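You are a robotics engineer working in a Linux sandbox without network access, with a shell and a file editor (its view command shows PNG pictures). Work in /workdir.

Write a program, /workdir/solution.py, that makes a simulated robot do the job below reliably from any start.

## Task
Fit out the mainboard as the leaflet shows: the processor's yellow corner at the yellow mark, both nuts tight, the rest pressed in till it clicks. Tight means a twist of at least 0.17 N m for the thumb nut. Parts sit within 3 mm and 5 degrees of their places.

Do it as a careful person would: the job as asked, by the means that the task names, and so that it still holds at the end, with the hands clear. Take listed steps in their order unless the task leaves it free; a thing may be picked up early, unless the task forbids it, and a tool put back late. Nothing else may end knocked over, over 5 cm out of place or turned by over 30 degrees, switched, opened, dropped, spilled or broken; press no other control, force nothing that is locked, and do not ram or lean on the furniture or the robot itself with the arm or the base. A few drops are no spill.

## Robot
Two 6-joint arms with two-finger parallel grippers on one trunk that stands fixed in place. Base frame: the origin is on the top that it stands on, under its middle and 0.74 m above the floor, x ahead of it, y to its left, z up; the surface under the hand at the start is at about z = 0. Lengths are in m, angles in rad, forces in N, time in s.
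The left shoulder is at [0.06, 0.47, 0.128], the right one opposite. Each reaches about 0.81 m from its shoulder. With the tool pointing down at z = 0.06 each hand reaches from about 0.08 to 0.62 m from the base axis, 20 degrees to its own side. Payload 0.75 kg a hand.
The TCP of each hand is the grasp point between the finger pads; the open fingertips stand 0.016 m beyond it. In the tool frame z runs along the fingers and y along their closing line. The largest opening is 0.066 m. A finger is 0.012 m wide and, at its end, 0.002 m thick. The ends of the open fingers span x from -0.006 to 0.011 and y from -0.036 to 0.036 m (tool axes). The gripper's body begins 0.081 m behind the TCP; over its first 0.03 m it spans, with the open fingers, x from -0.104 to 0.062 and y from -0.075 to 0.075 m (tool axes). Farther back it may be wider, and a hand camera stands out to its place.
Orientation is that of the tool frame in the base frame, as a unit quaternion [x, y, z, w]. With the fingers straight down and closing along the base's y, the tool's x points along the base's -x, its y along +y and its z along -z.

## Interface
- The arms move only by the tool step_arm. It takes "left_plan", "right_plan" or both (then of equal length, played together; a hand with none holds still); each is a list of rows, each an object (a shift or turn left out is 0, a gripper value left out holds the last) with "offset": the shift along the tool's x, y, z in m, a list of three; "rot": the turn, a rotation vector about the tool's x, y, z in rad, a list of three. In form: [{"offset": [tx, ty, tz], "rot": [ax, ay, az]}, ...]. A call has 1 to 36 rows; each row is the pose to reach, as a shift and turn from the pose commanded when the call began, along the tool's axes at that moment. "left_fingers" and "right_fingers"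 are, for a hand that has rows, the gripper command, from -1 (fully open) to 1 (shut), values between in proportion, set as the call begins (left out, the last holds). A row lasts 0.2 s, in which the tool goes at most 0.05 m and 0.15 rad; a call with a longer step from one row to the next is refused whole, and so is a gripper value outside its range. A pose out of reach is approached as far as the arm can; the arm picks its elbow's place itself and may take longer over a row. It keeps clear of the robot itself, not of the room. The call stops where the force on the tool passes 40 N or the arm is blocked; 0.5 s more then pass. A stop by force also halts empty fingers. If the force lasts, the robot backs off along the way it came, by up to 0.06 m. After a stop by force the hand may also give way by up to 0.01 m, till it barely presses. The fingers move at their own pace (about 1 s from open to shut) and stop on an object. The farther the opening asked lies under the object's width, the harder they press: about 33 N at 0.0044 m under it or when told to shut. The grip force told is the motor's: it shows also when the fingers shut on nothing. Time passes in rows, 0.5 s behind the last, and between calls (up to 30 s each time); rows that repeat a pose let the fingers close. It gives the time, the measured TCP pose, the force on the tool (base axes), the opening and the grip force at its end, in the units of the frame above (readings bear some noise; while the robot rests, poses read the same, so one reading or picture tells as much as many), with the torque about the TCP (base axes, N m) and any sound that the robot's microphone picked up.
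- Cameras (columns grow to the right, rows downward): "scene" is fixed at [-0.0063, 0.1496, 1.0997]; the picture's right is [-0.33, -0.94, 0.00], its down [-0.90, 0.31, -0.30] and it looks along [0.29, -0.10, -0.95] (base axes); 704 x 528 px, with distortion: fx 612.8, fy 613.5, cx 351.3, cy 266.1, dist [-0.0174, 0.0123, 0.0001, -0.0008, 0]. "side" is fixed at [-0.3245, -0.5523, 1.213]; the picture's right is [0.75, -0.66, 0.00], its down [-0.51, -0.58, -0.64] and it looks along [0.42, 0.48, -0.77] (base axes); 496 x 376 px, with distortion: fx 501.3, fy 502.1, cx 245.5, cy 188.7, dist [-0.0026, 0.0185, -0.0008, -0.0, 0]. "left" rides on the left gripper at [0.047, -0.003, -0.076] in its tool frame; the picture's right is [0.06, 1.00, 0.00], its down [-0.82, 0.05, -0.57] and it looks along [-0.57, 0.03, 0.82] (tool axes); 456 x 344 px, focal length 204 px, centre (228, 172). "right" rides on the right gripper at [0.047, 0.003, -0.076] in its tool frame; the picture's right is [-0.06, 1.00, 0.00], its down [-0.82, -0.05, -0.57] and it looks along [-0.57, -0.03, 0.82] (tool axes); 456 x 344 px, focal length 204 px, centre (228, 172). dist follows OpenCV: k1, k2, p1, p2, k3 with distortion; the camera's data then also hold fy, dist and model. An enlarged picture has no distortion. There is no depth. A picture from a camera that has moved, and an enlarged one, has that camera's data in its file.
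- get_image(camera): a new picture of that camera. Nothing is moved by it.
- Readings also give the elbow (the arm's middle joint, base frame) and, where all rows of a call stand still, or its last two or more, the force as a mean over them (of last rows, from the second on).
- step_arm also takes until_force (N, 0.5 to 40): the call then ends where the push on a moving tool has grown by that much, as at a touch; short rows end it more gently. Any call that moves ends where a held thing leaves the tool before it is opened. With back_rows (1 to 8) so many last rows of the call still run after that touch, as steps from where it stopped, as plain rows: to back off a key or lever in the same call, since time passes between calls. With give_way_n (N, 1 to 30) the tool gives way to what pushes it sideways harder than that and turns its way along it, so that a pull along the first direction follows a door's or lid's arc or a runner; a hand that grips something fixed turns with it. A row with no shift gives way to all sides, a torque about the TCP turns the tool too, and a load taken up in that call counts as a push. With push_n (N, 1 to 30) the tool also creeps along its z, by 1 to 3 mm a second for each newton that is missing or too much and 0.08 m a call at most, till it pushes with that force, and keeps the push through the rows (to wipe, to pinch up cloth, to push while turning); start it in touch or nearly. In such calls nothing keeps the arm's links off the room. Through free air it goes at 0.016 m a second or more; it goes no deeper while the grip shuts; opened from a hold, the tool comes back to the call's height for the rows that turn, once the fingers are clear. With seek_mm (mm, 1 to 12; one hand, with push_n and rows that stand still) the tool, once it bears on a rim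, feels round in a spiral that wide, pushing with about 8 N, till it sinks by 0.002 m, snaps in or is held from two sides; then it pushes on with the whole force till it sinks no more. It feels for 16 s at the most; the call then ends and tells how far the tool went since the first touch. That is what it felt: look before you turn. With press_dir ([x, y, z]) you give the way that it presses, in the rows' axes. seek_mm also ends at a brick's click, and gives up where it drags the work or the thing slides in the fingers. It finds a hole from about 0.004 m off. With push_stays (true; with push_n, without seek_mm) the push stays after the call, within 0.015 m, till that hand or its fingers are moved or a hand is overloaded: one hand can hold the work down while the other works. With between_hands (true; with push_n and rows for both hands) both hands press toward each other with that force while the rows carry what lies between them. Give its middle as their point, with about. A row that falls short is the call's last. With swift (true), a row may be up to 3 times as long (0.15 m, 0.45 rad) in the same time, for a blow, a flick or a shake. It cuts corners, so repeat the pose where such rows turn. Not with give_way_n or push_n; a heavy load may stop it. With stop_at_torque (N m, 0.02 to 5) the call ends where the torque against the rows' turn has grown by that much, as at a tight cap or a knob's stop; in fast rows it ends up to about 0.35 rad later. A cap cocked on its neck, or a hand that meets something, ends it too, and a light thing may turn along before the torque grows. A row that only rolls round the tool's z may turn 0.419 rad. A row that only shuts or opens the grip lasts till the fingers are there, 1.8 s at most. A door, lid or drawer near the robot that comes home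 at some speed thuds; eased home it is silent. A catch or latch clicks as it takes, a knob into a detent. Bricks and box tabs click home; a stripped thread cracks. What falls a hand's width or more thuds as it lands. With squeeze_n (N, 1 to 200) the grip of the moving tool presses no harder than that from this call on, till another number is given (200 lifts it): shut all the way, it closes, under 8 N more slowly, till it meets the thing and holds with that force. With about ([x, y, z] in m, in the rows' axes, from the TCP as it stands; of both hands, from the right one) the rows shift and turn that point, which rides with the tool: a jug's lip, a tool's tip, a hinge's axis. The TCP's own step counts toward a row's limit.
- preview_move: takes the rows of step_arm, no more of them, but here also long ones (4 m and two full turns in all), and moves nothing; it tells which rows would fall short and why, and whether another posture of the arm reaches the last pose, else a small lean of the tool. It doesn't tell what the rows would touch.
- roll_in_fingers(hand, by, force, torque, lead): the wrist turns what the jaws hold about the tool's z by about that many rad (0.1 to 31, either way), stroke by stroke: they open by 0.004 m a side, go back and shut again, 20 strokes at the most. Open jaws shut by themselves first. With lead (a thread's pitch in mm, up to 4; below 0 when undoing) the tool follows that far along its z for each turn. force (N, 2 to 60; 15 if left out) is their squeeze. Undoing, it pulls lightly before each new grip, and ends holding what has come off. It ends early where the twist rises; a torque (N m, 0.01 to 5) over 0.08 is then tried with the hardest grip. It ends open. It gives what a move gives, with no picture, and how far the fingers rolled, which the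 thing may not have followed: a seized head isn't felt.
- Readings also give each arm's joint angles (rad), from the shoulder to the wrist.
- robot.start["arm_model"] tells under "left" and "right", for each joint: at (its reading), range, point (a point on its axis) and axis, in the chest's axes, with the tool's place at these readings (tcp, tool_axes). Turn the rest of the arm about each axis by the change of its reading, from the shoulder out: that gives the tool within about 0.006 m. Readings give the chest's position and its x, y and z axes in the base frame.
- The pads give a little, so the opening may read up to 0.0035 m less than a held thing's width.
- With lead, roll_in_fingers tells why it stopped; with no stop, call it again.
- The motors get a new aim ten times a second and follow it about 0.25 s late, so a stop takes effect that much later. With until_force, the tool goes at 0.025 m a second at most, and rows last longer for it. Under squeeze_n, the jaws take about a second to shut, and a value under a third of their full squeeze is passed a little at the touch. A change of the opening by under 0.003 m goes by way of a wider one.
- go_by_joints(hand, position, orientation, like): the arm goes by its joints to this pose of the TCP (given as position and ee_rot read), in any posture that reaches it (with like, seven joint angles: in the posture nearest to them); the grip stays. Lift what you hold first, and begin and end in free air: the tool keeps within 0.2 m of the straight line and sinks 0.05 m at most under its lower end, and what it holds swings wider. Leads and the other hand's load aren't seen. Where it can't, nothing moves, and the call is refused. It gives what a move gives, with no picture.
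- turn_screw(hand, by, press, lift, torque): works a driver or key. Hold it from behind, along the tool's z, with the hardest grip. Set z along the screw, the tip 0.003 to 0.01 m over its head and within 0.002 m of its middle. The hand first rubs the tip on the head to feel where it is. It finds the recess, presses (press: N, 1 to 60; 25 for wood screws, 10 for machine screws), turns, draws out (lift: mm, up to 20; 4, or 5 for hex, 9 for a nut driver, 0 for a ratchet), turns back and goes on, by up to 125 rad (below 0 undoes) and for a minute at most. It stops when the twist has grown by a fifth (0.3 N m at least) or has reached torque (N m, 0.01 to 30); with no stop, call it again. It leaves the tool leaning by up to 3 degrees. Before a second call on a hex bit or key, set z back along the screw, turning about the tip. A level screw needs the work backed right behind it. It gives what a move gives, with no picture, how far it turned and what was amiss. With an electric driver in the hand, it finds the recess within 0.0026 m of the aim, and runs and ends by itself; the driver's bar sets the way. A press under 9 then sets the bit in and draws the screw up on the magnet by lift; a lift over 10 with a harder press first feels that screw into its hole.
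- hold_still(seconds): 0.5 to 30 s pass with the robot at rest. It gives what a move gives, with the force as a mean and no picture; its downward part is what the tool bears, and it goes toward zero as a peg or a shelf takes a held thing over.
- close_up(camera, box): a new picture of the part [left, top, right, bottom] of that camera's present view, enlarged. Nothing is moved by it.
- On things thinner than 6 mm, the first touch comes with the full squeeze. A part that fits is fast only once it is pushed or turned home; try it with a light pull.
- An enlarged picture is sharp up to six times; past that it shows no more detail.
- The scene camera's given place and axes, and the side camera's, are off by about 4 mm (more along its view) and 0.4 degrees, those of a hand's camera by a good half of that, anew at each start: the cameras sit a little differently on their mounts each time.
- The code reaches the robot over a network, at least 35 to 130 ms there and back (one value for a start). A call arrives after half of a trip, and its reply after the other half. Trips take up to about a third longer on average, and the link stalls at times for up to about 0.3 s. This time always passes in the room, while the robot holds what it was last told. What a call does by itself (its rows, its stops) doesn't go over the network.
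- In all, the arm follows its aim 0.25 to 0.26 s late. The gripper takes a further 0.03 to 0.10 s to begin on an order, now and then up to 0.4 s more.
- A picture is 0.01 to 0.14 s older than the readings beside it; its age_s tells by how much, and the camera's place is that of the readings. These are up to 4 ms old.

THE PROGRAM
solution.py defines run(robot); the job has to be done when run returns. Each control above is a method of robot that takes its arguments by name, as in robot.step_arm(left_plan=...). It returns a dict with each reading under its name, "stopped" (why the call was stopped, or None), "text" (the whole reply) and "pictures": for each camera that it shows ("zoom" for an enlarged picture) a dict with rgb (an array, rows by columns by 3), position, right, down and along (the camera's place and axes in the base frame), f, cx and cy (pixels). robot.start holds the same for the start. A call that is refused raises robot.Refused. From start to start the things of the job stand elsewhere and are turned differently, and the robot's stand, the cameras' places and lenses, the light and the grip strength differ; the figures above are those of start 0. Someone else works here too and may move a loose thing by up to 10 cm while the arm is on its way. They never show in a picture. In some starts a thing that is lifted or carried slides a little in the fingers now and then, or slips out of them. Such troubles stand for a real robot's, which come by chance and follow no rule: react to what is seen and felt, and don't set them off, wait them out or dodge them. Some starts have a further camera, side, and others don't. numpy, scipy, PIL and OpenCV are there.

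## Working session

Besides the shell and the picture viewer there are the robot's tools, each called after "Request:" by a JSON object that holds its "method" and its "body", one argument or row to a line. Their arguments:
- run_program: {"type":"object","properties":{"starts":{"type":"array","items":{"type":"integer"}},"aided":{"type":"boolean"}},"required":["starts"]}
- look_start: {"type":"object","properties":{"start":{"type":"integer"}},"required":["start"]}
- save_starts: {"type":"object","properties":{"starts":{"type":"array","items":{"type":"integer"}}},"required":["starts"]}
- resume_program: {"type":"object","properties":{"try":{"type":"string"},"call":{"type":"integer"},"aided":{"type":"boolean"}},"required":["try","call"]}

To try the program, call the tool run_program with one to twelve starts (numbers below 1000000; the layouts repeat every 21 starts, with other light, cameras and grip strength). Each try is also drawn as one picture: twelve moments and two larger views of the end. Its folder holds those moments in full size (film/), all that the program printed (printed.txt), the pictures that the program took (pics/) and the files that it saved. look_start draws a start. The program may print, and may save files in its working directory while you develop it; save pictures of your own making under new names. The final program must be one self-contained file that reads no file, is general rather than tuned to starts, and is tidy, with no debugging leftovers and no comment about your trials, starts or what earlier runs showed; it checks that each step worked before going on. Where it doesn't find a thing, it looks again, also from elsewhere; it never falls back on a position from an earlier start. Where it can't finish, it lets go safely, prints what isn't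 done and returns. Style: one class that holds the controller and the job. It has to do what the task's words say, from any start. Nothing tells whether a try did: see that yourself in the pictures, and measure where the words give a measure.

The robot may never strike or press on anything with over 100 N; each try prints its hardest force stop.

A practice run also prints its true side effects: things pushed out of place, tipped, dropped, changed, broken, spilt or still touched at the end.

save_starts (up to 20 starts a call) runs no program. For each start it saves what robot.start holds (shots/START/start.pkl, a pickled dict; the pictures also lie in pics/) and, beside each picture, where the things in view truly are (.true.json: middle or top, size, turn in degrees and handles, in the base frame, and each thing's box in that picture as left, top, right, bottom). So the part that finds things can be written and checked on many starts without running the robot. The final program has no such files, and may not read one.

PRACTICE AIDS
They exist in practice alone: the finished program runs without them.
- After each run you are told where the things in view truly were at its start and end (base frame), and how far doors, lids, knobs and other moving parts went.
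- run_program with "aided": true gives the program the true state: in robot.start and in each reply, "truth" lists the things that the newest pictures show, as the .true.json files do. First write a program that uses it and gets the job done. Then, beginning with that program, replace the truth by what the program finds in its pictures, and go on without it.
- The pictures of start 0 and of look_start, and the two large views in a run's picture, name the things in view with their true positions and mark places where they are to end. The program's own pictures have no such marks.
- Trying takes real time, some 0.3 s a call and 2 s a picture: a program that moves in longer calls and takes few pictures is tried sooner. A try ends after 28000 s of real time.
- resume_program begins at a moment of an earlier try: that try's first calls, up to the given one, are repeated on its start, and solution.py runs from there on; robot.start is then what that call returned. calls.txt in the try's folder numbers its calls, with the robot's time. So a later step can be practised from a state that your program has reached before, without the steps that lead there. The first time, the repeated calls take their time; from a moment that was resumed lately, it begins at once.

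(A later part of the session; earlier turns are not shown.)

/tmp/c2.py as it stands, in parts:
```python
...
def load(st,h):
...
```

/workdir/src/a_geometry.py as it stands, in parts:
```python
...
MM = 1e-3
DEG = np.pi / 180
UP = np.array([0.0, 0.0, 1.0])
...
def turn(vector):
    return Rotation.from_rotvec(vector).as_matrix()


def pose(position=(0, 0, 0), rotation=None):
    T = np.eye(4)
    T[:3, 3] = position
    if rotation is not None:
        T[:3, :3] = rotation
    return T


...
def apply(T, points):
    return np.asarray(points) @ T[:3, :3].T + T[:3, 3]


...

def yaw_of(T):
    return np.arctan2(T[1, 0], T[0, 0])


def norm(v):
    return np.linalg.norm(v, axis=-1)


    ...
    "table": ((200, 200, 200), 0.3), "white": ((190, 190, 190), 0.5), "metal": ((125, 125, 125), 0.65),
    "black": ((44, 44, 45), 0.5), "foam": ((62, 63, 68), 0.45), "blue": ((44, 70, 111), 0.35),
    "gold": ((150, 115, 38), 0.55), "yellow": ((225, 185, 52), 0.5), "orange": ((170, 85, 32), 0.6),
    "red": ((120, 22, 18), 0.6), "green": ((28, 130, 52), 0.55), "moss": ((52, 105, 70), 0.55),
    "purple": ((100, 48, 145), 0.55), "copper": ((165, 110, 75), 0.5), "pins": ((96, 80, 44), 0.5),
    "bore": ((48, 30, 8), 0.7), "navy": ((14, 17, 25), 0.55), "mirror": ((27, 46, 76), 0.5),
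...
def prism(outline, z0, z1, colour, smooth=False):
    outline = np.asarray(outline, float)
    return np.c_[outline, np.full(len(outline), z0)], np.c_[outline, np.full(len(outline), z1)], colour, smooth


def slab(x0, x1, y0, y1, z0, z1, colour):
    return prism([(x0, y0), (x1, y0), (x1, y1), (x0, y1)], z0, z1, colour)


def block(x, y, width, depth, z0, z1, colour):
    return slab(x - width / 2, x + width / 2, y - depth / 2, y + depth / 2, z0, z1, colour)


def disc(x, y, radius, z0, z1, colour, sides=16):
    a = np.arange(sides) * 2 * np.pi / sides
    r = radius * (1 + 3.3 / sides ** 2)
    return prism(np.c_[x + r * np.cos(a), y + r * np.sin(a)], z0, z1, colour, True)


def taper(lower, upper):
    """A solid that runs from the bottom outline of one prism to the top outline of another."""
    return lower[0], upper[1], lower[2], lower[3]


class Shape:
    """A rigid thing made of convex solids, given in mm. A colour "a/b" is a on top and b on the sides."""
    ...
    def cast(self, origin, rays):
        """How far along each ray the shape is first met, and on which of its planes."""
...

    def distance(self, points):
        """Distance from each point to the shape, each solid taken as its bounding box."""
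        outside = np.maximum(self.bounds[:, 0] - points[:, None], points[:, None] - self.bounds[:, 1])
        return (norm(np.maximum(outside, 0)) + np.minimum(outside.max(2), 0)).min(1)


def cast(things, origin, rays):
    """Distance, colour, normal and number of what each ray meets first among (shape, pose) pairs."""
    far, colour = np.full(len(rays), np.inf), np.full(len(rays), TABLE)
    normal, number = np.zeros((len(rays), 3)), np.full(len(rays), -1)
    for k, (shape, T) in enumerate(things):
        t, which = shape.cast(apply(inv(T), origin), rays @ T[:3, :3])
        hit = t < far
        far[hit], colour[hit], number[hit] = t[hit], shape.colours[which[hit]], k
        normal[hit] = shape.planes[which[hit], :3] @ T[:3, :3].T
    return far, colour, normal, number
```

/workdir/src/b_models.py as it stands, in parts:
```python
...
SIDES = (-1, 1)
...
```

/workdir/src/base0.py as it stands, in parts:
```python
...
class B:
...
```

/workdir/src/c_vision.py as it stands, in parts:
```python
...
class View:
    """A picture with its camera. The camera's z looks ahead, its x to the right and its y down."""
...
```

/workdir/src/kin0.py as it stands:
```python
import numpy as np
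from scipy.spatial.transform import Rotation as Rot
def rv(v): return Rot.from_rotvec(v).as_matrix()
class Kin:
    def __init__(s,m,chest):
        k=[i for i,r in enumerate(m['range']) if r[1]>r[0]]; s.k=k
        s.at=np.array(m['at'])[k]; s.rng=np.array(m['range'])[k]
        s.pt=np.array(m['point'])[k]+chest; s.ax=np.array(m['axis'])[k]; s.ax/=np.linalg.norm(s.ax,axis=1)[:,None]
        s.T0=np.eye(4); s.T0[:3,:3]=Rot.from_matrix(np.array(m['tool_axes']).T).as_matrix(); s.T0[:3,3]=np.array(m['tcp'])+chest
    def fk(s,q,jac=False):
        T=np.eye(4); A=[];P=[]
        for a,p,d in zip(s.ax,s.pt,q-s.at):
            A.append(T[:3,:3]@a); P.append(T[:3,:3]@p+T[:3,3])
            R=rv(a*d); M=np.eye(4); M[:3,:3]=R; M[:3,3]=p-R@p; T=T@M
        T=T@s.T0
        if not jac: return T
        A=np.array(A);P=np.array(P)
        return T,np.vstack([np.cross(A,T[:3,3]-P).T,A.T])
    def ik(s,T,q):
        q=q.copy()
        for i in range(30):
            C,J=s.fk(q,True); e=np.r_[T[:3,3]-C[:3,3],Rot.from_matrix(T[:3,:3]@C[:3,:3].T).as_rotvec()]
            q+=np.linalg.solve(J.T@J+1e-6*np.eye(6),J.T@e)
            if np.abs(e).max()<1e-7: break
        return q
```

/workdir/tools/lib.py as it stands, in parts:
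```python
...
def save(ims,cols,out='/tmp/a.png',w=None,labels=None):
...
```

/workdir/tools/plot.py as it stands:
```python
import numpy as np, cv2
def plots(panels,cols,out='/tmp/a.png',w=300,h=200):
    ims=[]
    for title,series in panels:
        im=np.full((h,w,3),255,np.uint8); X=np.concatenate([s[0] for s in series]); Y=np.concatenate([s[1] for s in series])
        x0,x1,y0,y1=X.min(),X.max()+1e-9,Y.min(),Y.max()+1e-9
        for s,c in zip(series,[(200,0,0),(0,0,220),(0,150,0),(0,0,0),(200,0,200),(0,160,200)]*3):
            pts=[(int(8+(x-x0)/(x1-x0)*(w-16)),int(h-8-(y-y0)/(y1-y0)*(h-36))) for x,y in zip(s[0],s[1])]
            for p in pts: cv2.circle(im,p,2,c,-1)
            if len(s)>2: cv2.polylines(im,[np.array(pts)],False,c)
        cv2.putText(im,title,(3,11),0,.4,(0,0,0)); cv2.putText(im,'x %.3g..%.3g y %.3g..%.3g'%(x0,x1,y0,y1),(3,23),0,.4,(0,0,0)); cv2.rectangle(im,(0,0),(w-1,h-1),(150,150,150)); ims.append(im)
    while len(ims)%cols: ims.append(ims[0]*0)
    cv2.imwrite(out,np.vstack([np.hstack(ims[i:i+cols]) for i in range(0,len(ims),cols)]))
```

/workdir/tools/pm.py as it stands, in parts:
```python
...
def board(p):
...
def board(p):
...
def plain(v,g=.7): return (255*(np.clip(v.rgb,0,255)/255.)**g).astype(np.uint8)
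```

View /tmp/a.png

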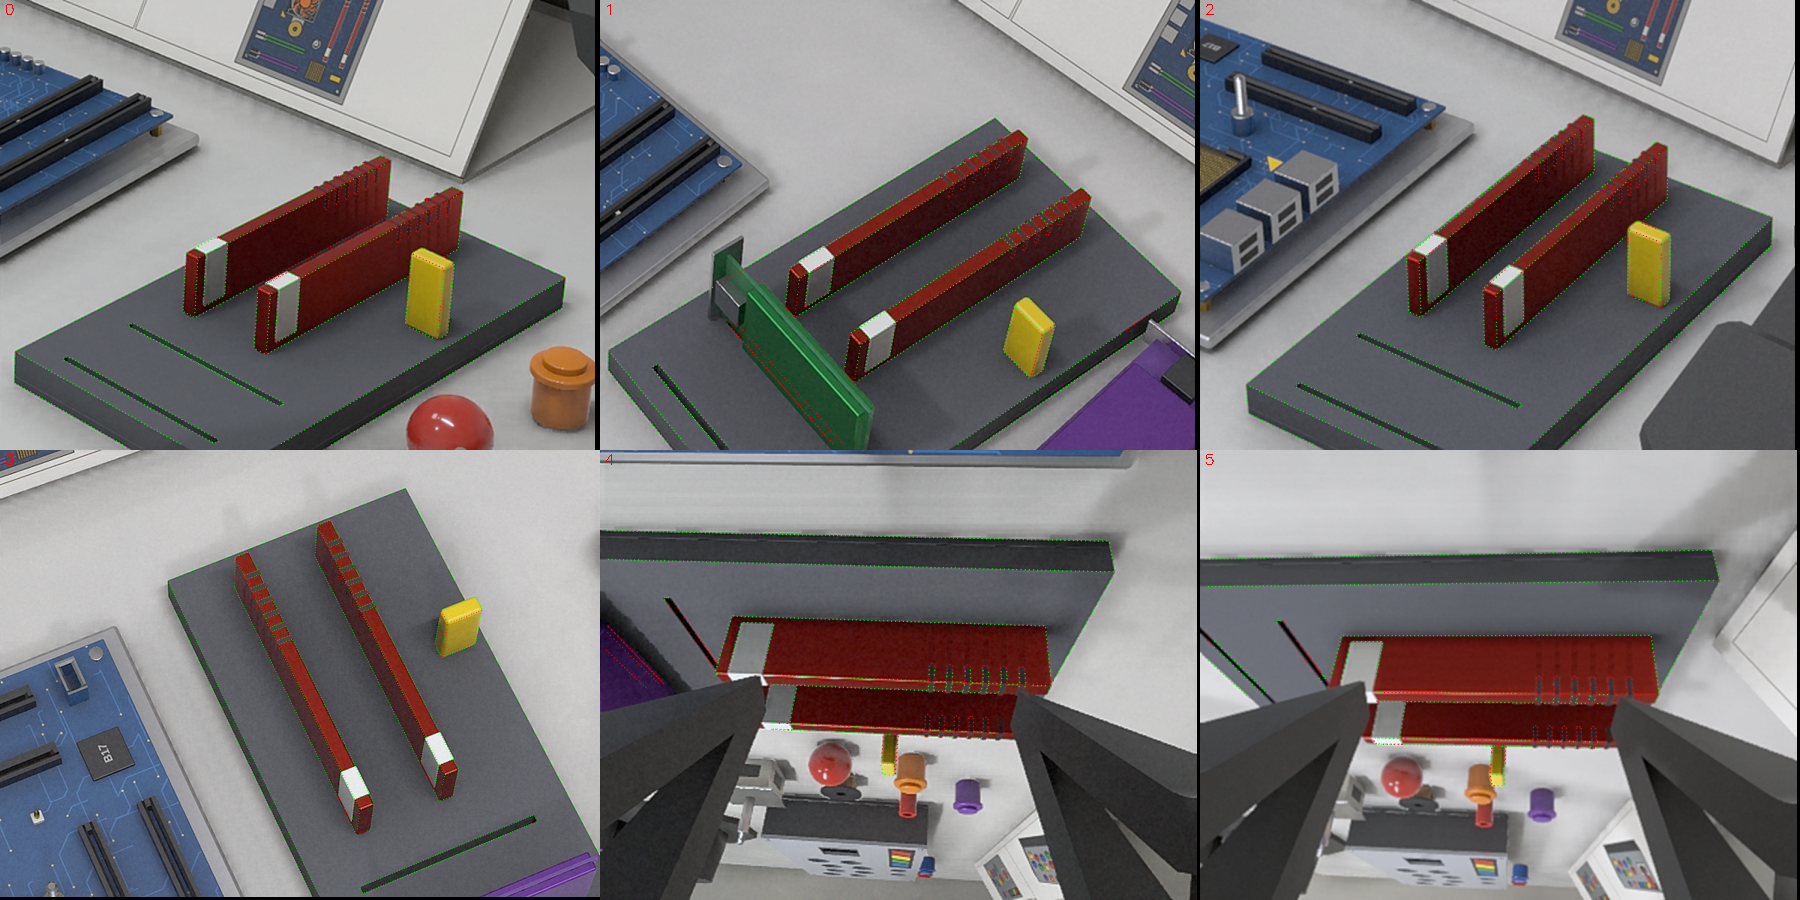

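```bash
cd /workdir; cat >> src/b_models.py <<'E'
E
cd tools; cat > /tmp/f1.py <<'E'
import sys; sys.path.insert(0,'/workdir/tools')
from pm import *
exec(open('/workdir/src/kin0.py').read())
from plot import plots
np.set_printoptions(precision=4)
pan=[[] for _ in range(18)]
for st in(3,12,0,7):
  start,t,S=pickle.load(open(f'/workdir/runs/010_start{st}/shots.pkl','rb'))
  for h in('left','right'):
    K=Kin(start['arm_model'][h],np.array(start['chest position']))
    if st==3:
        T=np.eye(4)
        for a,p,d,r in zip(K.ax,K.pt,-K.at,K.rng):
            print(h,T[:3,:3]@a,apply(T,p),r); R=turn(a*d); T=T@pose(p-R@p,R)
        print(T@K.T0)
    E=[];TA=[];GR=[]
    for s in S:
        if s['h']!=h: continue
        r=s['r']; q=np.array(r[h+'_joint angles'])[K.k]; W,J=K.fk(q,True)
        E.append((q-s['q'])*1e3); TA.append(J.T@np.r_[r.get(h+'_mean force',r[h+'_force']),r[h+'_torque']])
        GR.append([1,np.sin(q[1]),np.cos(q[1]),np.sin(q[1]+q[2]),np.cos(q[1]+q[2]),*J[2,[3,4]]*5, ])
    E,TA,GR=map(np.array,(E,TA,GR)); o=[]
    for j in range(6):
        A=np.c_[TA[:,j],GR if j in(1,2) else GR[:,[0,5,6]]]; c=np.linalg.lstsq(A,E[:,j],rcond=None)[0]; o.append((c[0],(A@c-E[:,j]).std(),E[:,j].std()))
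        if h=='left': pan[j].append((TA[:,j],E[:,j])); pan[6+j].append((A[:,1:]@c[1:],E[:,j])); pan[12+j].append((np.array([s['r'][h+'_joint angles'][K.k[j]]-s['prev'][K.k[j]] for s in S if s['h']==h]),TA[:,j]))
    print(st,h,' | '.join('%.1f r%.1f/%.1f'%x for x in o))
plots([(f'{["e vs tau","e vs grav","tau vs move"][i//6]} {i%6}',p) for i,p in enumerate(pan)],6)
E
python3 /tmp/f1.py
```

```text
left [ 0.  0. -1.] [0.0599 0.47   0.08  ] [-3.0543  3.0543]
left [-0.0001  1.      0.    ] [0.0599 0.47   0.128 ] [-1.8151  1.2217]
left [-0.0001  1.      0.    ] [0.1195 0.47   0.428 ] [0.0349 3.1067]
left [-0.  0. -1.] [0.1195 0.47   0.628 ] [-3.0543  3.0543]
left [0. 1. 0.] [0.1195 0.47   0.728 ] [-1.8326  2.1991]
left [ 0.     -0.0001 -1.    ] [0.1194 0.47   0.8328] [-3.0543  3.0543]
[[ 1.      0.0008 -0.0008  0.1194]
 [-0.0008  1.      0.0001  0.4701]
 [ 0.0008 -0.0001  1.      0.9277]
 [ 0.      0.      0.      1.    ]]
3 left 4.6 r4.6/5.1 | -3.7 r9.3/9.7 | 5.1 r5.1/10.4 | 8.3 r3.6/4.0 | -0.2 r5.0/5.0 | 52.8 r4.2/5.5
right [0. 0. 1.] [ 0.0599 -0.47    0.08  ] [-3.0543  3.0543]
right [-0.0001  1.      0.    ] [ 0.0599 -0.47    0.128 ] [-1.8151  1.2217]
right [-0.0001  1.      0.    ] [ 0.1194 -0.47    0.428 ] [0.0349 3.1067]
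right [-0.  0.  1.] [ 0.1195 -0.47    0.628 ] [-3.0543  3.0543]
right [-0.0002  1.     -0.0001] [ 0.1195 -0.4699  0.728 ] [-1.8326  2.1991]
right [-0. -0.  1.] [ 0.1194 -0.47    0.8328] [-3.0543  3.0543]
[[ 1.     -0.0011 -0.0008  0.1193]
 [ 0.0011  1.      0.0001 -0.47  ]
 [ 0.0008 -0.0001  1.      0.9277]
 [ 0.      0.      0.      1.    ]]
3 right 1.6 r4.0/4.2 | -4.7 r8.1/13.1 | 6.4 r4.4/12.1 | 12.5 r4.3/5.0 | -2.6 r3.5/5.1 | 47.8 r5.8/8.7
12 left 1.8 r4.7/5.0 | -4.1 r7.8/8.6 | 4.2 r4.1/9.2 | 8.0 r3.4/3.9 | 0.7 r4.5/4.6 | 83.5 r4.1/6.6
12 right 1.0 r4.3/4.8 | -6.2 r8.2/11.9 | 4.6 r4.1/9.1 | -2.9 r3.7/5.2 | -0.6 r3.8/4.6 | 49.4 r3.9/6.3
0 left -1.3 r4.1/4.7 | 0.2 r8.6/9.3 | 4.9 r2.9/8.1 | 5.2 r3.2/3.6 | -0.2 r3.9/4.0 | 92.7 r3.8/7.0
0 right 3.4 r4.2/4.8 | -2.8 r11.2/12.6 | 4.0 r4.8/8.9 | 15.9 r3.6/4.3 | -0.5 r3.4/4.0 | 60.4 r3.9/5.9
7 left 1.2 r4.1/4.2 | -3.3 r9.4/9.9 | 3.9 r5.5/8.9 | 7.9 r3.7/4.2 | 0.3 r4.8/5.2 | 77.6 r4.8/7.1
7 right 3.5 r4.1/4.3 | -0.4 r9.9/12.2 | 3.7 r4.6/8.9 | 6.2 r3.7/3.9 | -0.3 r5.1/5.6 | 76.8 r3.6/6.9
```

View /tmp/a.png

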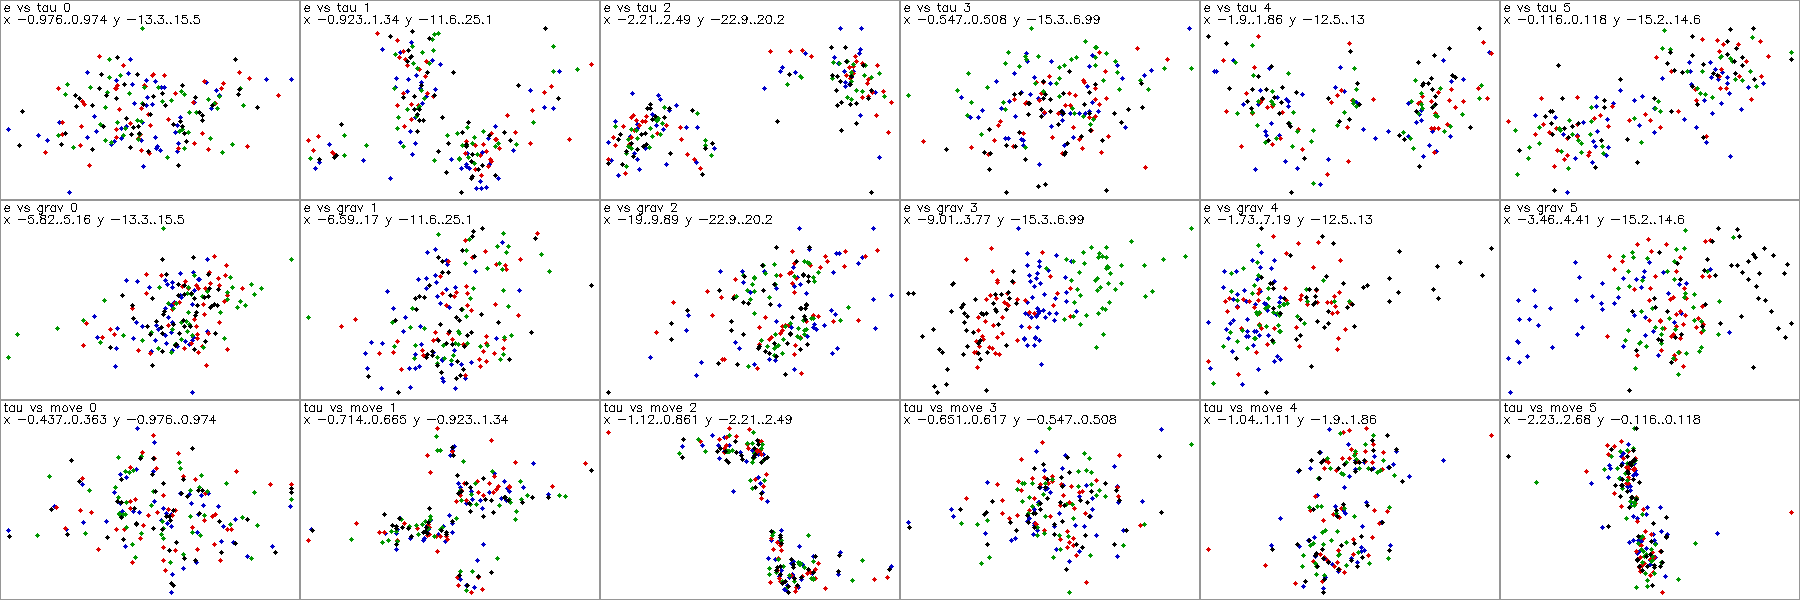

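```bash
cd /workdir; python3 - <<'E'
import pickle,numpy as np
s=pickle.load(open('shots/0/start.pkl','rb'))
print({k:v for k,v in s.items() if k not in('pictures','text','arm_model')})
print({k:v for k,v in s['pictures']['left'].items() if k!='rgb'}); print({k:v for k,v in s['pictures']['scene'].items() if k!='rgb'})
st,t,S=pickle.load(open('runs/010_start3/shots.pkl','rb')); print(type(st['truth']), str(st['truth'])[:300]); print({k:v for k,v in S[0]['pics'][1].items() if k!='rgb'})
print(S[0]['r'])
E
head -12 runs/010_start3/calls.txt | cut -c1-200
```

```text
{'stopped': None, 'time': 0.0, 'left_position': [0.2657, 0.3574, 0.3392], 'left_ee_rot': [0.0, 1.0, 0.003, -0.007], 'left_force': [0.3, 0.4, 1.2], 'left_torque': [0.03, 0.0, 0.03], 'left_opening': 0.066, 'left_grip_force': 0.0, 'left_joint angles': [0.499, -0.335, 0.0, 1.538, 0.002, 1.955, 0.499], 'left_elbow': [0.0231, 0.49, 0.4311], 'right_position': [0.3946, -0.469, 0.2022], 'right_ee_rot': [-0.004, 1.0, -0.001, -0.009], 'right_force': [0.6, 0.3, 0.9], 'right_torque': [-0.04, 0.0, 0.02], 'right_opening': 0.066, 'right_grip_force': 0.1, 'right_joint angles': [0.003, -0.065, 0.0, 1.733, -0.002, 1.492, -0.005], 'right_elbow': [0.1, -0.4699, 0.431], 'chest position': [0.0, -0.0002, 0.1279], 'chest axes': [[1.0, 0.0, 0.0], [0.0, 1.0, 0.0], [0.0, 0.0, 1.0]]}
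{'position': array([0.2191, 0.3548, 0.415 ]), 'right': array([-0.0575,  0.9983,  0.0061]), 'down': array([0.8247, 0.0441, 0.5638]), 'along': array([ 0.5626,  0.0374, -0.8258]), 'f': 203.5, 'cx': 228.0, 'cy': 172.0, 'age_s': 0.023}
{'position': array([-0.0063,  0.1496,  1.0997]), 'right': array([-0.3278, -0.9447,  0.    ]), 'down': array([-0.9003,  0.3124, -0.3031]), 'along': array([ 0.2863, -0.0993, -0.953 ]), 'f': 612.8, 'cx': 351.3, 'cy': 266.1, 'fy': 613.5, 'dist': array([-0.0174,  0.0123,  0.0001, -0.0008,  0.    ]), 'model': 'radial', 'age_s': 0.035}
<class 'list'> [{'name': 'mainboard test rig', 'centre': [0.33, 0.17, 0.026], 'size': [0.2, 0.2, 0.051], 'yaw': -90.0, 'tilt': 0, 'foot_top_z': [0.0, 0.051]}, {'name': 'processor', 'centre': [0.302, 0.313, 0.017], 'size': [0.038, 0.038, 0.006], 'yaw': -83.0, 'tilt': 0, 'foot_top_z': [0.014, 0.02]}, {'name': 'proce
{'position': array([0.3491, 0.3034, 0.2817]), 'right': array([ 0.2582,  0.9659, -0.0162]), 'down': array([ 0.8217, -0.2107,  0.5294]), 'along': array([ 0.508 , -0.1501, -0.8482]), 'f': 407.1, 'cx': 451.6, 'cy': 344.0, 'age_s': 0.083}
{'left_position': [0.3898, 0.2918, 0.2036], 'left_ee_rot': [0.16, 0.987, -0.005, -0.028], 'left_force': [5.7, -2.6, 2.0], 'left_mean force': [6.01, -2.82, 1.41], 'left_torque': [0.02, 0.04, 0.06], 'left_opening': 0.0661, 'left_grip_force': 0.1, 'left_joint angles': [0.48, 0.087, 0.0, 1.545, 0.028, 1.56, 0.157], 'left_elbow': [0.136, 0.4309, 0.422], "left joints allow a turn about the tool's z of": [3.142, -2.793]}
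1 4.6 s step_arm
2 4.7 s get_image
3 4.8 s close_up
4 6.7 s step_arm
5 6.8 s get_image
6 6.8 s close_up
7 8.8 s step_arm
8 8.8 s get_image
9 8.9 s close_up
10 11.3 s step_arm
11 11.3 s get_image
12 11.4 s close_up
```

```bash
cd /workdir; python3 - <<'E'
s=open('src/a_geometry.py').read()
a=s.index('def pose('); b=s.index('def yaw_of')
s=s[:a]+'''def pose(position=(0, 0, 0), rotation=np.eye(3)):
    T = np.zeros(np.broadcast_shapes(np.shape(position)[:-1], np.shape(rotation)[:-2]) + (4, 4))
    T[..., :3, 3], T[..., :3, :3], T[..., 3, 3] = position, rotation, 1
    return T


def flat_pose(x, y, z=0.0, yaw=0.0):
    return pose((x, y, z), turn(UP * yaw))


def inv(T):
    back = np.swapaxes(T[..., :3, :3], -1, -2)
    return pose(-(back @ T[..., :3, 3:])[..., 0], back)


def apply(T, points):
    return np.asarray(points) @ T[:3, :3].T + T[:3, 3]


def shifted(T, vector):
    return pose(T[..., :3, 3] + vector, T[..., :3, :3])


def nudged(T, step):
    """The pose shifted by step[:3] and turned about its own origin by step[3:], in the outer axes."""
    return pose(T[..., :3, 3] + step[..., :3], turn(step[..., 3:]) @ T[..., :3, :3])


def gap(A, B):
    """The step for which nudged(B, step) is A."""
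    angle = Rotation.from_matrix(A[..., :3, :3] @ np.swapaxes(B[..., :3, :3], -1, -2)).as_rotvec()
    return np.concatenate([A[..., :3, 3] - B[..., :3, 3], angle], -1)


def lever(arm):
    """The matrix that turns a step at one point of a rigid body into the step at a point `arm` farther on."""
    return np.block([[np.eye(3), np.cross(np.eye(3), arm).T], [np.zeros((3, 3)), np.eye(3)]])


'''+s[b:]
a=s.index('    def distance(self'); b=s.index('def cast(things')
s=s[:a]+'''    def distance(self, points, limit):
        """The least distance from the points to the shape (a lower bound), or the limit if that is less."""
        points = points[np.all((points > self.low - limit) & (points < self.high + limit), 1)]
        if len(points):
            boxed = norm(np.maximum(np.maximum(self.bounds[:, 0] - points[:, None],
                                               points[:, None] - self.bounds[:, 1]), 0))
            for k in np.flatnonzero(boxed.min(0) < limit):
                near = boxed[:, k] < limit
                planes = self.planes[self.first[k]:self.last[k]]
                beyond = (points[near] @ planes[:, :3].T - planes[:, 3]).max(1)
                limit = np.where(beyond > 0, np.maximum(beyond, boxed[near, k]), beyond).min(initial=limit)
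        return limit

    def skin(self, spacing):
        """Points on the sides of the solids, at most `spacing` mm apart."""
        points = []
        for low, high, _, _ in self.solids:
            for share in np.linspace(0, 1, 2 + int(norm(high - low).max() / spacing)):
                ring = low + (high - low) * share
                for a, b in zip(ring, np.roll(ring, -1, 0)):
                    points += list(np.linspace(a, b, 1 + int(norm(b - a) / spacing), endpoint=False))
        return np.array(points) * MM


'''+s[b:]
s=s.replace('"red": ((120, 22, 18), 0.6), "green": ((28, 130, 52), 0.55), "moss": ((52, 105, 70), 0.55)','"red": ((85, 15, 12), 0.65), "green": ((28, 110, 46), 0.55), "moss": ((42, 88, 56), 0.5)')
s=s.replace('"purple": ((100, 48, 145), 0.55), "copper": ((165, 110, 75), 0.5)','"purple": ((85, 44, 128), 0.55), "copper": ((125, 84, 52), 0.5)')
s=s.replace('"gold": ((150, 115, 38), 0.55)','"gold": ((135, 107, 39), 0.55)').replace('"orange": ((170, 85, 32), 0.6)','"orange": ((190, 96, 36), 0.6)').replace('"foam": ((62, 63, 68), 0.45)','"foam": ((62, 62, 68), 0.45)')
s=s.replace('"yellow": ((225, 185, 52), 0.5)','"yellow": ((205, 168, 38), 0.55)')
open('src/a_geometry.py','w').write(s)
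E
cat >> src/b_models.py <<'E'
HOLDER = Shape([block(0, 0, 119.8, 223.8, 0.6, 16, "foam"), block(46, 30, 13, 5.5, 16, 16.05, "navy")]
               + [block(0, y, 84, 3.25, 16, 16.05, "navy") for y in (-60, -100)]
               + [block(x, 30, 3.25, 132, 16, 16.05, "navy") for x in (-30, 10)])
REST = Shape([block(0, 0, 32, 24, -14, 0, "copper")])
PROCESSOR = Shape([block(0, 0, 37.6, 37.6, 0, 1.3, "moss"), block(0, 0, 29.9, 29.9, 1.3, 6, "metal"),
                   prism([(-14.9, -14.9), (-5.3, -14.9), (-14.9, -5.3)], 6, 6.05, "yellow")])
COOLER = Shape([block(0, 0, 52, 51.7, 3.5, 7.5, "copper"), block(0, 0, 52, 51.7, 7.5, 34.2, "metal"),
                block(0, 0, 21.7, 103.8, 1.5, 3.4, "metal")]
               + [disc(0, 43 * a, 3.5, 3.4, 3.45, "metal", 12) for a in SIDES]
               + [disc(20 * a, 20 * b, 1.3, 34.2, 41, "metal", 6) for a in SIDES for b in SIDES])
NUT = Shape([disc(0, 0, 12.05, 5.4, 15.8, "gold", 24), disc(0, 0, 9, 0, 5.4, "gold"),
             disc(0, 0, 2.82, 15.8, 15.85, "bore", 12)])
FAN = Shape([block(0, 0, 49.8, 49.8, 0.1, 14.9, "black"), disc(0, 0, 9.75, 14.9, 15, "orange")]
            + [disc(20 * a, 20 * b, 2.3, 14.9, 14.95, "navy", 10) for a in SIDES for b in SIDES])
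BEEPER = Shape([disc(0, 0, 6.8, 0, 12.5, "black", 20), disc(0, 0, 4.45, 12.5, 13.05, "white/black"),
                disc(0, 0, 1.08, 13.05, 13.1, "black", 8)])
SINK = Shape([block(0, 0, 27.9, 27.9, 0.2, 2.2, "black"), block(0, 0, 27.9, 27.9, 2.2, 4.7, "gold")]
             + [block((k - 3.5) * 3.79, 0, 1.47, 27.9, 4.7, 16.9, "gold") for k in range(8)])
MEMORY = Shape([block(0, 0, 6.7, 132, 6.3, 35.9, "red"), slab(-3.45, 3.45, -60.9, -46.9, 10, 36, "white"),
                block(0, 0, 1.3, 128, 0, 6.3, "gold")]
               + [block(0, 20.15 + 7 * k, 7.1, 2.1, 27.7, 36.1, "black") for k in range(6)])
STICK = Shape([block(0, 0, 17, 7.2, 11.5, 46.4, "yellow"), block(0, 0, 12, 4.5, 0, 11.5, "metal")])


def card_shape(board, shroud, port):
    return Shape([slab(-45.8, 45.8, -0.6, 0.6, 6.1, 50, board), slab(-27.6, 43.5, -4.05, 4.05, 6.4, 47.7, shroud),
                  slab(-47.1, -45.9, -8, 8, 8.2, 56, "metal"), slab(-45.9, -30, -5.9, 5.9, 20.3, 36, port),
                  slab(-39.9, -11.5, -0.6, 0.6, 0, 6.1, "gold"), slab(-8.5, 39.9, -0.6, 0.6, 0, 6.1, "gold")])


NETWORK_CARD, SOUND_CARD = card_shape("moss", "green", "metal"), card_shape("purple", "purple", "black")

# Cross-sections of a finger in tool axes: z, the span in x, and the span in y beyond half the opening.
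FINGER = [(-72, -20, 20, 7, 27), (-50, -28, 28, 6.7, 26), (-23, -18, 16.5, 4, 15), (16, -3, 6.5, 0, 1.5)]
HAND_BODY = Shape([slab(-18, 21, -75, 75, -98, -72, "hidden"), slab(40, 62, -12, 12, -96, -70, "hidden"),
                   slab(-112, 30, -26, 26, -138, -93, "hidden"), slab(-27, 27, -35, 35, -225, -138, "hidden")])


def fingers(opening, grow=0.0):
    solids, half = [], opening / MM / 2
    for side in SIDES:
        cuts = [slab(x0 - grow, x1 + grow, *sorted((side * (half + y0 - grow), side * (half + y1 + grow))),
                     z + grow * (z > 0), z + grow * (z > 0), "hidden") for z, x0, x1, y0, y1 in FINGER]
        solids += [taper(a, b) for a, b in zip(cuts, cuts[1:])]
    return Shape(solids)
E
cat > src/d_arm.py <<'E'


# ---------------------------------------------------------------- arms

class Arm:
    """The kinematics of one arm, and what has been learnt of the errors in its readings.

    Angles are those that the readings imply. The errors are a shift of the base (3), offsets of the
    joints (6) and a step of the camera on its mount (6); they are fitted to sightings of the board.
    """

    DOUBT = np.r_[[8 * MM] * 3, 0.03, 0.01, 0.01, 0.07, 0.04, 0.04, [2.7 * MM] * 3, [0.3 * DEG] * 3]
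    NOISE = np.diag([0.6 * MM] * 3 + [0.15 * DEG] * 3) ** 2
    SAG = np.array([0, 0.014, 0.010, 0, 0, 0])
    PLAY = np.array([0.004, 0.009, 0.008, 0.002, 0.002, 0.004])

    def __init__(self, hand, start):
        self.hand, model = hand, start["arm_model"][hand]
        T, points, limits = pose(start["chest position"]), [], []
        for at, span, point, axis in zip(*(np.array(model[key]) for key in ("at", "range", "point", "axis"))):
            if span[1] > span[0]:
                points.append(apply(T, point))
                limits.append(np.sort(span * np.sign(np.sum(T[:3, :3] @ axis))))
                T = T @ pose(point, turn(-at * axis / norm(axis))) @ pose(-point)
        self.shoulder, self.upper = points[1], (points[2] - points[1]) * (1, 0, 1)
        self.forearm, self.palm = norm(points[4] - points[2]), norm(apply(T, model["tcp"]) - points[4])
        self.low, self.high = np.array(limits).T
        self.errors, self.covariance, self.sightings = np.zeros(15), np.diag(self.DOUBT ** 2), []
        self.read(start)
        self.mount = inv(self.forward(self.angles)) @ View(start["pictures"][hand]).pose
        self.aim = self.angles - self.SAG

    def read(self, reply):
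        rotation = Rotation.from_quat(reply[self.hand + "_ee_rot"]).as_matrix()
        self.angles = self.inverse(pose(reply[self.hand + "_position"], rotation))
        self.opening, self.squeeze = reply[self.hand + "_opening"], reply[self.hand + "_grip_force"]
        self.force = np.array(reply.get(self.hand + "_mean force", reply[self.hand + "_force"]))

    def elbow(self, angles):
        return self.shoulder + Rotation.from_euler("ZY", angles[..., :2]).as_matrix() @ self.upper

    def forward(self, angles):
        forearm = Rotation.from_euler("ZY", np.stack([angles[..., 0], angles[..., 1] + angles[..., 2]], -1))
        rotation = (forearm * Rotation.from_euler("ZYZ", angles[..., 3:])).as_matrix()
        return pose(self.elbow(angles) + self.forearm * forearm.apply(UP) + self.palm * rotation[..., 2], rotation)

    def inverse(self, T):
        """The angles with the elbow up and the wrist bent forward; out of reach, the elbow passes its limit."""
        wrist = T[..., :3, 3] - self.palm * T[..., :3, 2] - self.shoulder
        upper, lean, length = norm(self.upper), np.arctan2(self.upper[0], self.upper[2]), norm(wrist)
        bend = np.arccos(np.clip((length ** 2 - upper ** 2 - self.forearm ** 2) / (2 * upper * self.forearm), -1, 1))
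        waist = np.arctan2(wrist[..., 1], wrist[..., 0])
        pitch = (np.arctan2(norm(wrist[..., :2]), wrist[..., 2])
                 - np.arctan2(self.forearm * np.sin(bend), upper + self.forearm * np.cos(bend)))
        forearm = Rotation.from_euler("ZY", np.stack([waist, pitch + bend], -1)).as_matrix()
        R = np.swapaxes(forearm, -1, -2) @ T[..., :3, :3]
        return np.stack([waist, pitch - lean, bend + lean, np.arctan2(R[..., 1, 2], R[..., 0, 2]),
                         np.arccos(np.clip(R[..., 2, 2], -1, 1)), np.arctan2(R[..., 2, 1], -R[..., 2, 0])], -1)

    def tool(self, angles=None, errors=None):
        """Where the tool truly is."""
        angles, errors = self.angles if angles is None else angles, self.errors if errors is None else errors
        return shifted(self.forward(angles + errors[3:9]), errors[:3])

    def camera(self, angles=None, errors=None):
        errors = self.errors if errors is None else errors
        return self.tool(angles, errors) @ nudged(self.mount, errors[9:])

    def solve(self, T):
        """The angles that bring the tool truly to T."""
        return self.inverse(shifted(T, -self.errors[:3])) - self.errors[3:9]

    def room(self, angles):
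        """How far (rad) the angles stay inside the range in which the arm moves well."""
        low = np.maximum(self.low, [-2.0, -1.5, 0.5, -2.2, 0.3, -3.0])
        both = np.stack([angles, angles + self.errors[3:9]])
        return np.minimum(both - low, np.minimum(self.high, [2.0, 1.2, 2.9, 2.2, 2.2, 3.0]) - both).min((0, -1))

    def slopes(self, angles):
        here = self.camera(angles)
        return np.stack([gap(self.camera(angles, self.errors + 1e-6 * e), here) for e in np.eye(15)], -1) / 1e-6

    def camera_doubt(self, angles):
        slopes = self.slopes(angles)
        return slopes @ self.covariance @ slopes.T + self.NOISE

    def learn(self, angles, camera, covariance):
        """Takes in that the camera was found at this pose, and fits the errors anew."""
        self.sightings.append((angles, camera, np.linalg.inv(covariance + self.NOISE)))
        angles, cameras, firmness = map(np.array, zip(*self.sightings))
        for step in range(4):
            miss, slopes = gap(cameras, self.camera(angles)), self.slopes(angles)
            weight = 1 / (1 + (step > 1) * np.einsum("ni,nij,nj->n", miss, firmness, miss) / 20)
            pull = np.einsum("n,nik,nij->nkj", weight, slopes, firmness)
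            self.covariance = np.linalg.inv(np.diag(self.DOUBT ** -2.0) + (pull @ slopes).sum(0))
            self.errors = self.errors + self.covariance @ (np.einsum("nkj,nj->k", pull, miss)
                                                           - self.errors / self.DOUBT ** 2)
E
cd tools; cat > /tmp/t1.py <<'E'
import sys; sys.path.insert(0,'/workdir/tools')
from lib import *
np.set_printoptions(precision=2)
T=pose([.1,.2,.3],turn([.3,.2,.1])); st_=np.r_[0,0,0,1e-4,2e-4,-1e-4]; d=np.array([.1,-.2,.05])
print(lever(d)@st_*1e4, gap(nudged(T,st_)@inv(T)@shifted(T,d),shifted(T,d))*1e4)
for st in(3,12,0,7):
    start,t,S=pickle.load(open(f'/workdir/runs/010_start{st}/shots.pkl','rb')); am,ch,B,out=pickle.load(open(f'/tmp/cal{st}.pkl','rb'))
    for h in('left','right'):
        A=Arm(h,start); O=[o for o in out if o['h']==h and o['score']>.52]; D=[]
        for o in O:
            a=A.inverse(o['cam']@inv(A.mount)); C=B@inv(o['seen'])@o['cam']; L=lever(o['cam'][:3,3]-o['seen'][:3,3]); D.append((a,C,L@o['cov']@L.T))
        assert abs(A.forward(a)@A.mount-o['cam']).max()<1e-6
        idx=np.random.RandomState(0).permutation(len(D)); res=[]
        for n,i in enumerate(idx):
            t0=time.time(); A.learn(*D[i])
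            if n+1 in(2,4,8,len(D)):
                e=np.array([gap(C@inv(nudged(A.mount,A.errors[9:])),A.tool(a)) for a,C,_ in D]); res.append('n%d %.1fmm %.2fdeg mount %s'%(n+1,np.sqrt((e[:,:3]**2).sum(1).mean())*1e3,np.sqrt((e[:,3:]**2).sum(1).mean())/DEG,A.errors[9:12]*1e3))
        print(st,h,*res,sep=' | '); print('     sd',np.sqrt(np.diag(A.covariance))*1e3,time.time()-t0, 'fit sd',np.median([np.sqrt(np.diag(c)) for _,_,c in D],0)*1e3)
print(A.low,A.high,A.upper,A.forearm,A.palm)
E
python3 /tmp/t1.py
```

```text
[-0.1  -0.15 -0.4   1.    2.   -1.  ] [-0.1  -0.15 -0.4   1.    2.   -1.  ]
3 | left | n2 1.8mm 0.30deg mount [ 4.15 -0.57 -0.77] | n4 1.6mm 0.26deg mount [ 4.23 -0.1  -1.3 ] | n8 1.1mm 0.22deg mount [ 4.99 -0.1  -2.53] | n44 0.9mm 0.21deg mount [ 5.71 -0.18 -4.19]
     sd [0.5  0.52 0.72 1.33 1.41 1.8  0.75 1.59 5.34 0.23 0.34 0.44 0.75 0.82 5.17] 0.044000864028930664 fit sd [0.88 0.72 0.61 3.07 3.36 1.52]
3 | right | n2 2.4mm 0.38deg mount [-0.21 -3.21 -0.38] | n4 1.0mm 0.39deg mount [ 1.21 -3.11 -3.1 ] | n8 1.1mm 0.28deg mount [ 0.86 -3.47 -3.69] | n22 1.1mm 0.26deg mount [ 1.   -3.2  -4.13]
     sd [0.96 0.93 1.43 1.79 3.18 3.42 1.01 1.95 5.51 0.24 0.32 0.77 0.84 0.92 5.17] 0.02879047393798828 fit sd [0.9  0.7  0.85 3.38 3.38 1.81]
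12 | left | n2 2.6mm 0.42deg mount [ 1.42  0.38 -1.06] | n4 1.8mm 0.34deg mount [ 2.8   0.57 -1.78] | n8 1.6mm 0.35deg mount [ 3.65  0.43 -2.24] | n45 1.3mm 0.33deg mount [ 3.87  1.32 -3.27]
     sd [0.55 0.53 0.75 1.46 1.51 1.89 0.78 1.63 5.38 0.24 0.33 0.44 0.78 0.86 5.17] 0.04320669174194336 fit sd [0.8  0.74 0.62 2.99 3.4  1.56]
12 | right | n2 1.6mm 0.52deg mount [ 0.8  -0.    0.14] | n4 1.4mm 0.34deg mount [0.74 0.07 0.91] | n8 1.1mm 0.29deg mount [ 0.86 -0.37  0.52] | n22 1.1mm 0.28deg mount [ 0.88 -0.28  0.82]
     sd [0.87 0.87 1.26 1.64 2.89 3.11 0.9  1.75 5.46 0.23 0.32 0.69 0.83 0.88 5.17] 0.028764724731445312 fit sd [0.58 0.58 0.77 2.83 2.57 1.75]
0 | left | n2 1.3mm 0.26deg mount [0.03 0.1  0.35] | n4 1.0mm 0.22deg mount [-0.26  0.2   0.3 ] | n8 1.0mm 0.22deg mount [-0.38  0.29  0.23] | n44 0.9mm 0.21deg mount [-0.18  0.32 -0.17]
     sd [0.47 0.46 0.75 1.29 1.26 1.9  0.79 1.8  5.34 0.23 0.32 0.43 0.79 0.89 5.17] 0.04419207572937012 fit sd [0.84 0.67 0.64 3.02 3.29 1.59]
0 | right | n2 3.0mm 0.91deg mount [-0.25 -1.99 -0.41] | n4 1.9mm 0.47deg mount [-0.73 -2.2  -1.17] | n8 1.7mm 0.31deg mount [-0.92 -2.06 -3.8 ] | n22 1.6mm 0.26deg mount [-0.72 -1.63 -4.17]
     sd [1.08 0.97 1.54 2.05 3.49 3.73 1.02 2.15 5.6  0.25 0.31 0.8  0.86 0.94 5.17] 0.029234647750854492 fit sd [0.84 0.46 0.79 2.85 3.   1.72]
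7 | left | n2 2.8mm 0.33deg mount [-0.85  2.31  0.9 ] | n4 1.1mm 0.26deg mount [-2.97  3.08 -0.29] | n8 1.0mm 0.26deg mount [-2.89  3.29 -1.06] | n44 1.0mm 0.25deg mount [-2.65  3.21 -1.51]
     sd [0.49 0.51 0.71 1.33 1.38 1.8  0.75 1.6  5.35 0.22 0.3  0.43 0.75 0.82 5.17] 0.04566144943237305 fit sd [0.89 0.7  0.61 3.05 3.31 1.56]
7 | right | n2 2.9mm 0.70deg mount [-2.2  -1.48 -0.69] | n4 2.2mm 0.57deg mount [-3.04 -1.22  0.82] | n8 2.1mm 0.54deg mount [-3.06 -1.14  2.74] | n21 2.2mm 0.54deg mount [-3.37 -1.33  4.71]
     sd [1.06 1.1  1.62 2.11 3.58 3.9  1.32 2.37 5.67 0.27 0.31 0.93 0.94 1.   5.17] 0.02888011932373047 fit sd [0.91 0.78 0.86 3.49 3.42 1.76]
[-3.05 -1.82  0.03 -3.05 -1.83 -3.05] [3.05 1.22 3.11 3.05 2.2  3.05] [0.06 0.   0.3 ] 0.3000440467744644 0.1997153316548988
```

```bash
cd /workdir/tools; cat > /tmp/t2.py <<'E'
import sys; sys.path.insert(0,'/workdir/tools')
from pm import *
S=pickle.load(open('/workdir/runs/008_start7/shots.pkl','rb'))
print([(i,s[0],s[2],s[4].get(s[0]+'_opening')) for i,s in enumerate(S)])
L=[s for s in S if s[0] in('left','right')]
save([cv2.resize(plain(View(L[i][3]),.5),None,fx=2,fy=2,interpolation=cv2.INTER_CUBIC) for i in(0,1,5,11)],2,w=912)
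E
python3 /tmp/t2.py
```

```text
[(0, 'left', 'full', 0.066), (1, 'left', 'z', 0.066), (2, 'left', 'full', 0.05), (3, 'left', 'z', 0.05), (4, 'left', 'full', 0.033), (5, 'left', 'z', 0.033), (6, 'left', 'full', 0.0159), (7, 'left', 'z', 0.0159), (8, 'left', 'full', 0.006), (9, 'left', 'z', 0.006), (10, 'left', 'full', 0.0), (11, 'left', 'z', 0.0), (12, 'right', 'full', 0.066), (13, 'right', 'z', 0.066), (14, 'right', 'full', 0.05), (15, 'right', 'z', 0.05), (16, 'right', 'full', 0.033), (17, 'right', 'z', 0.033), (18, 'right', 'full', 0.017), (19, 'right', 'z', 0.017), (20, 'right', 'full', 0.006), (21, 'right', 'z', 0.006), (22, 'right', 'full', 0.0), (23, 'right', 'z', 0.0)]
```

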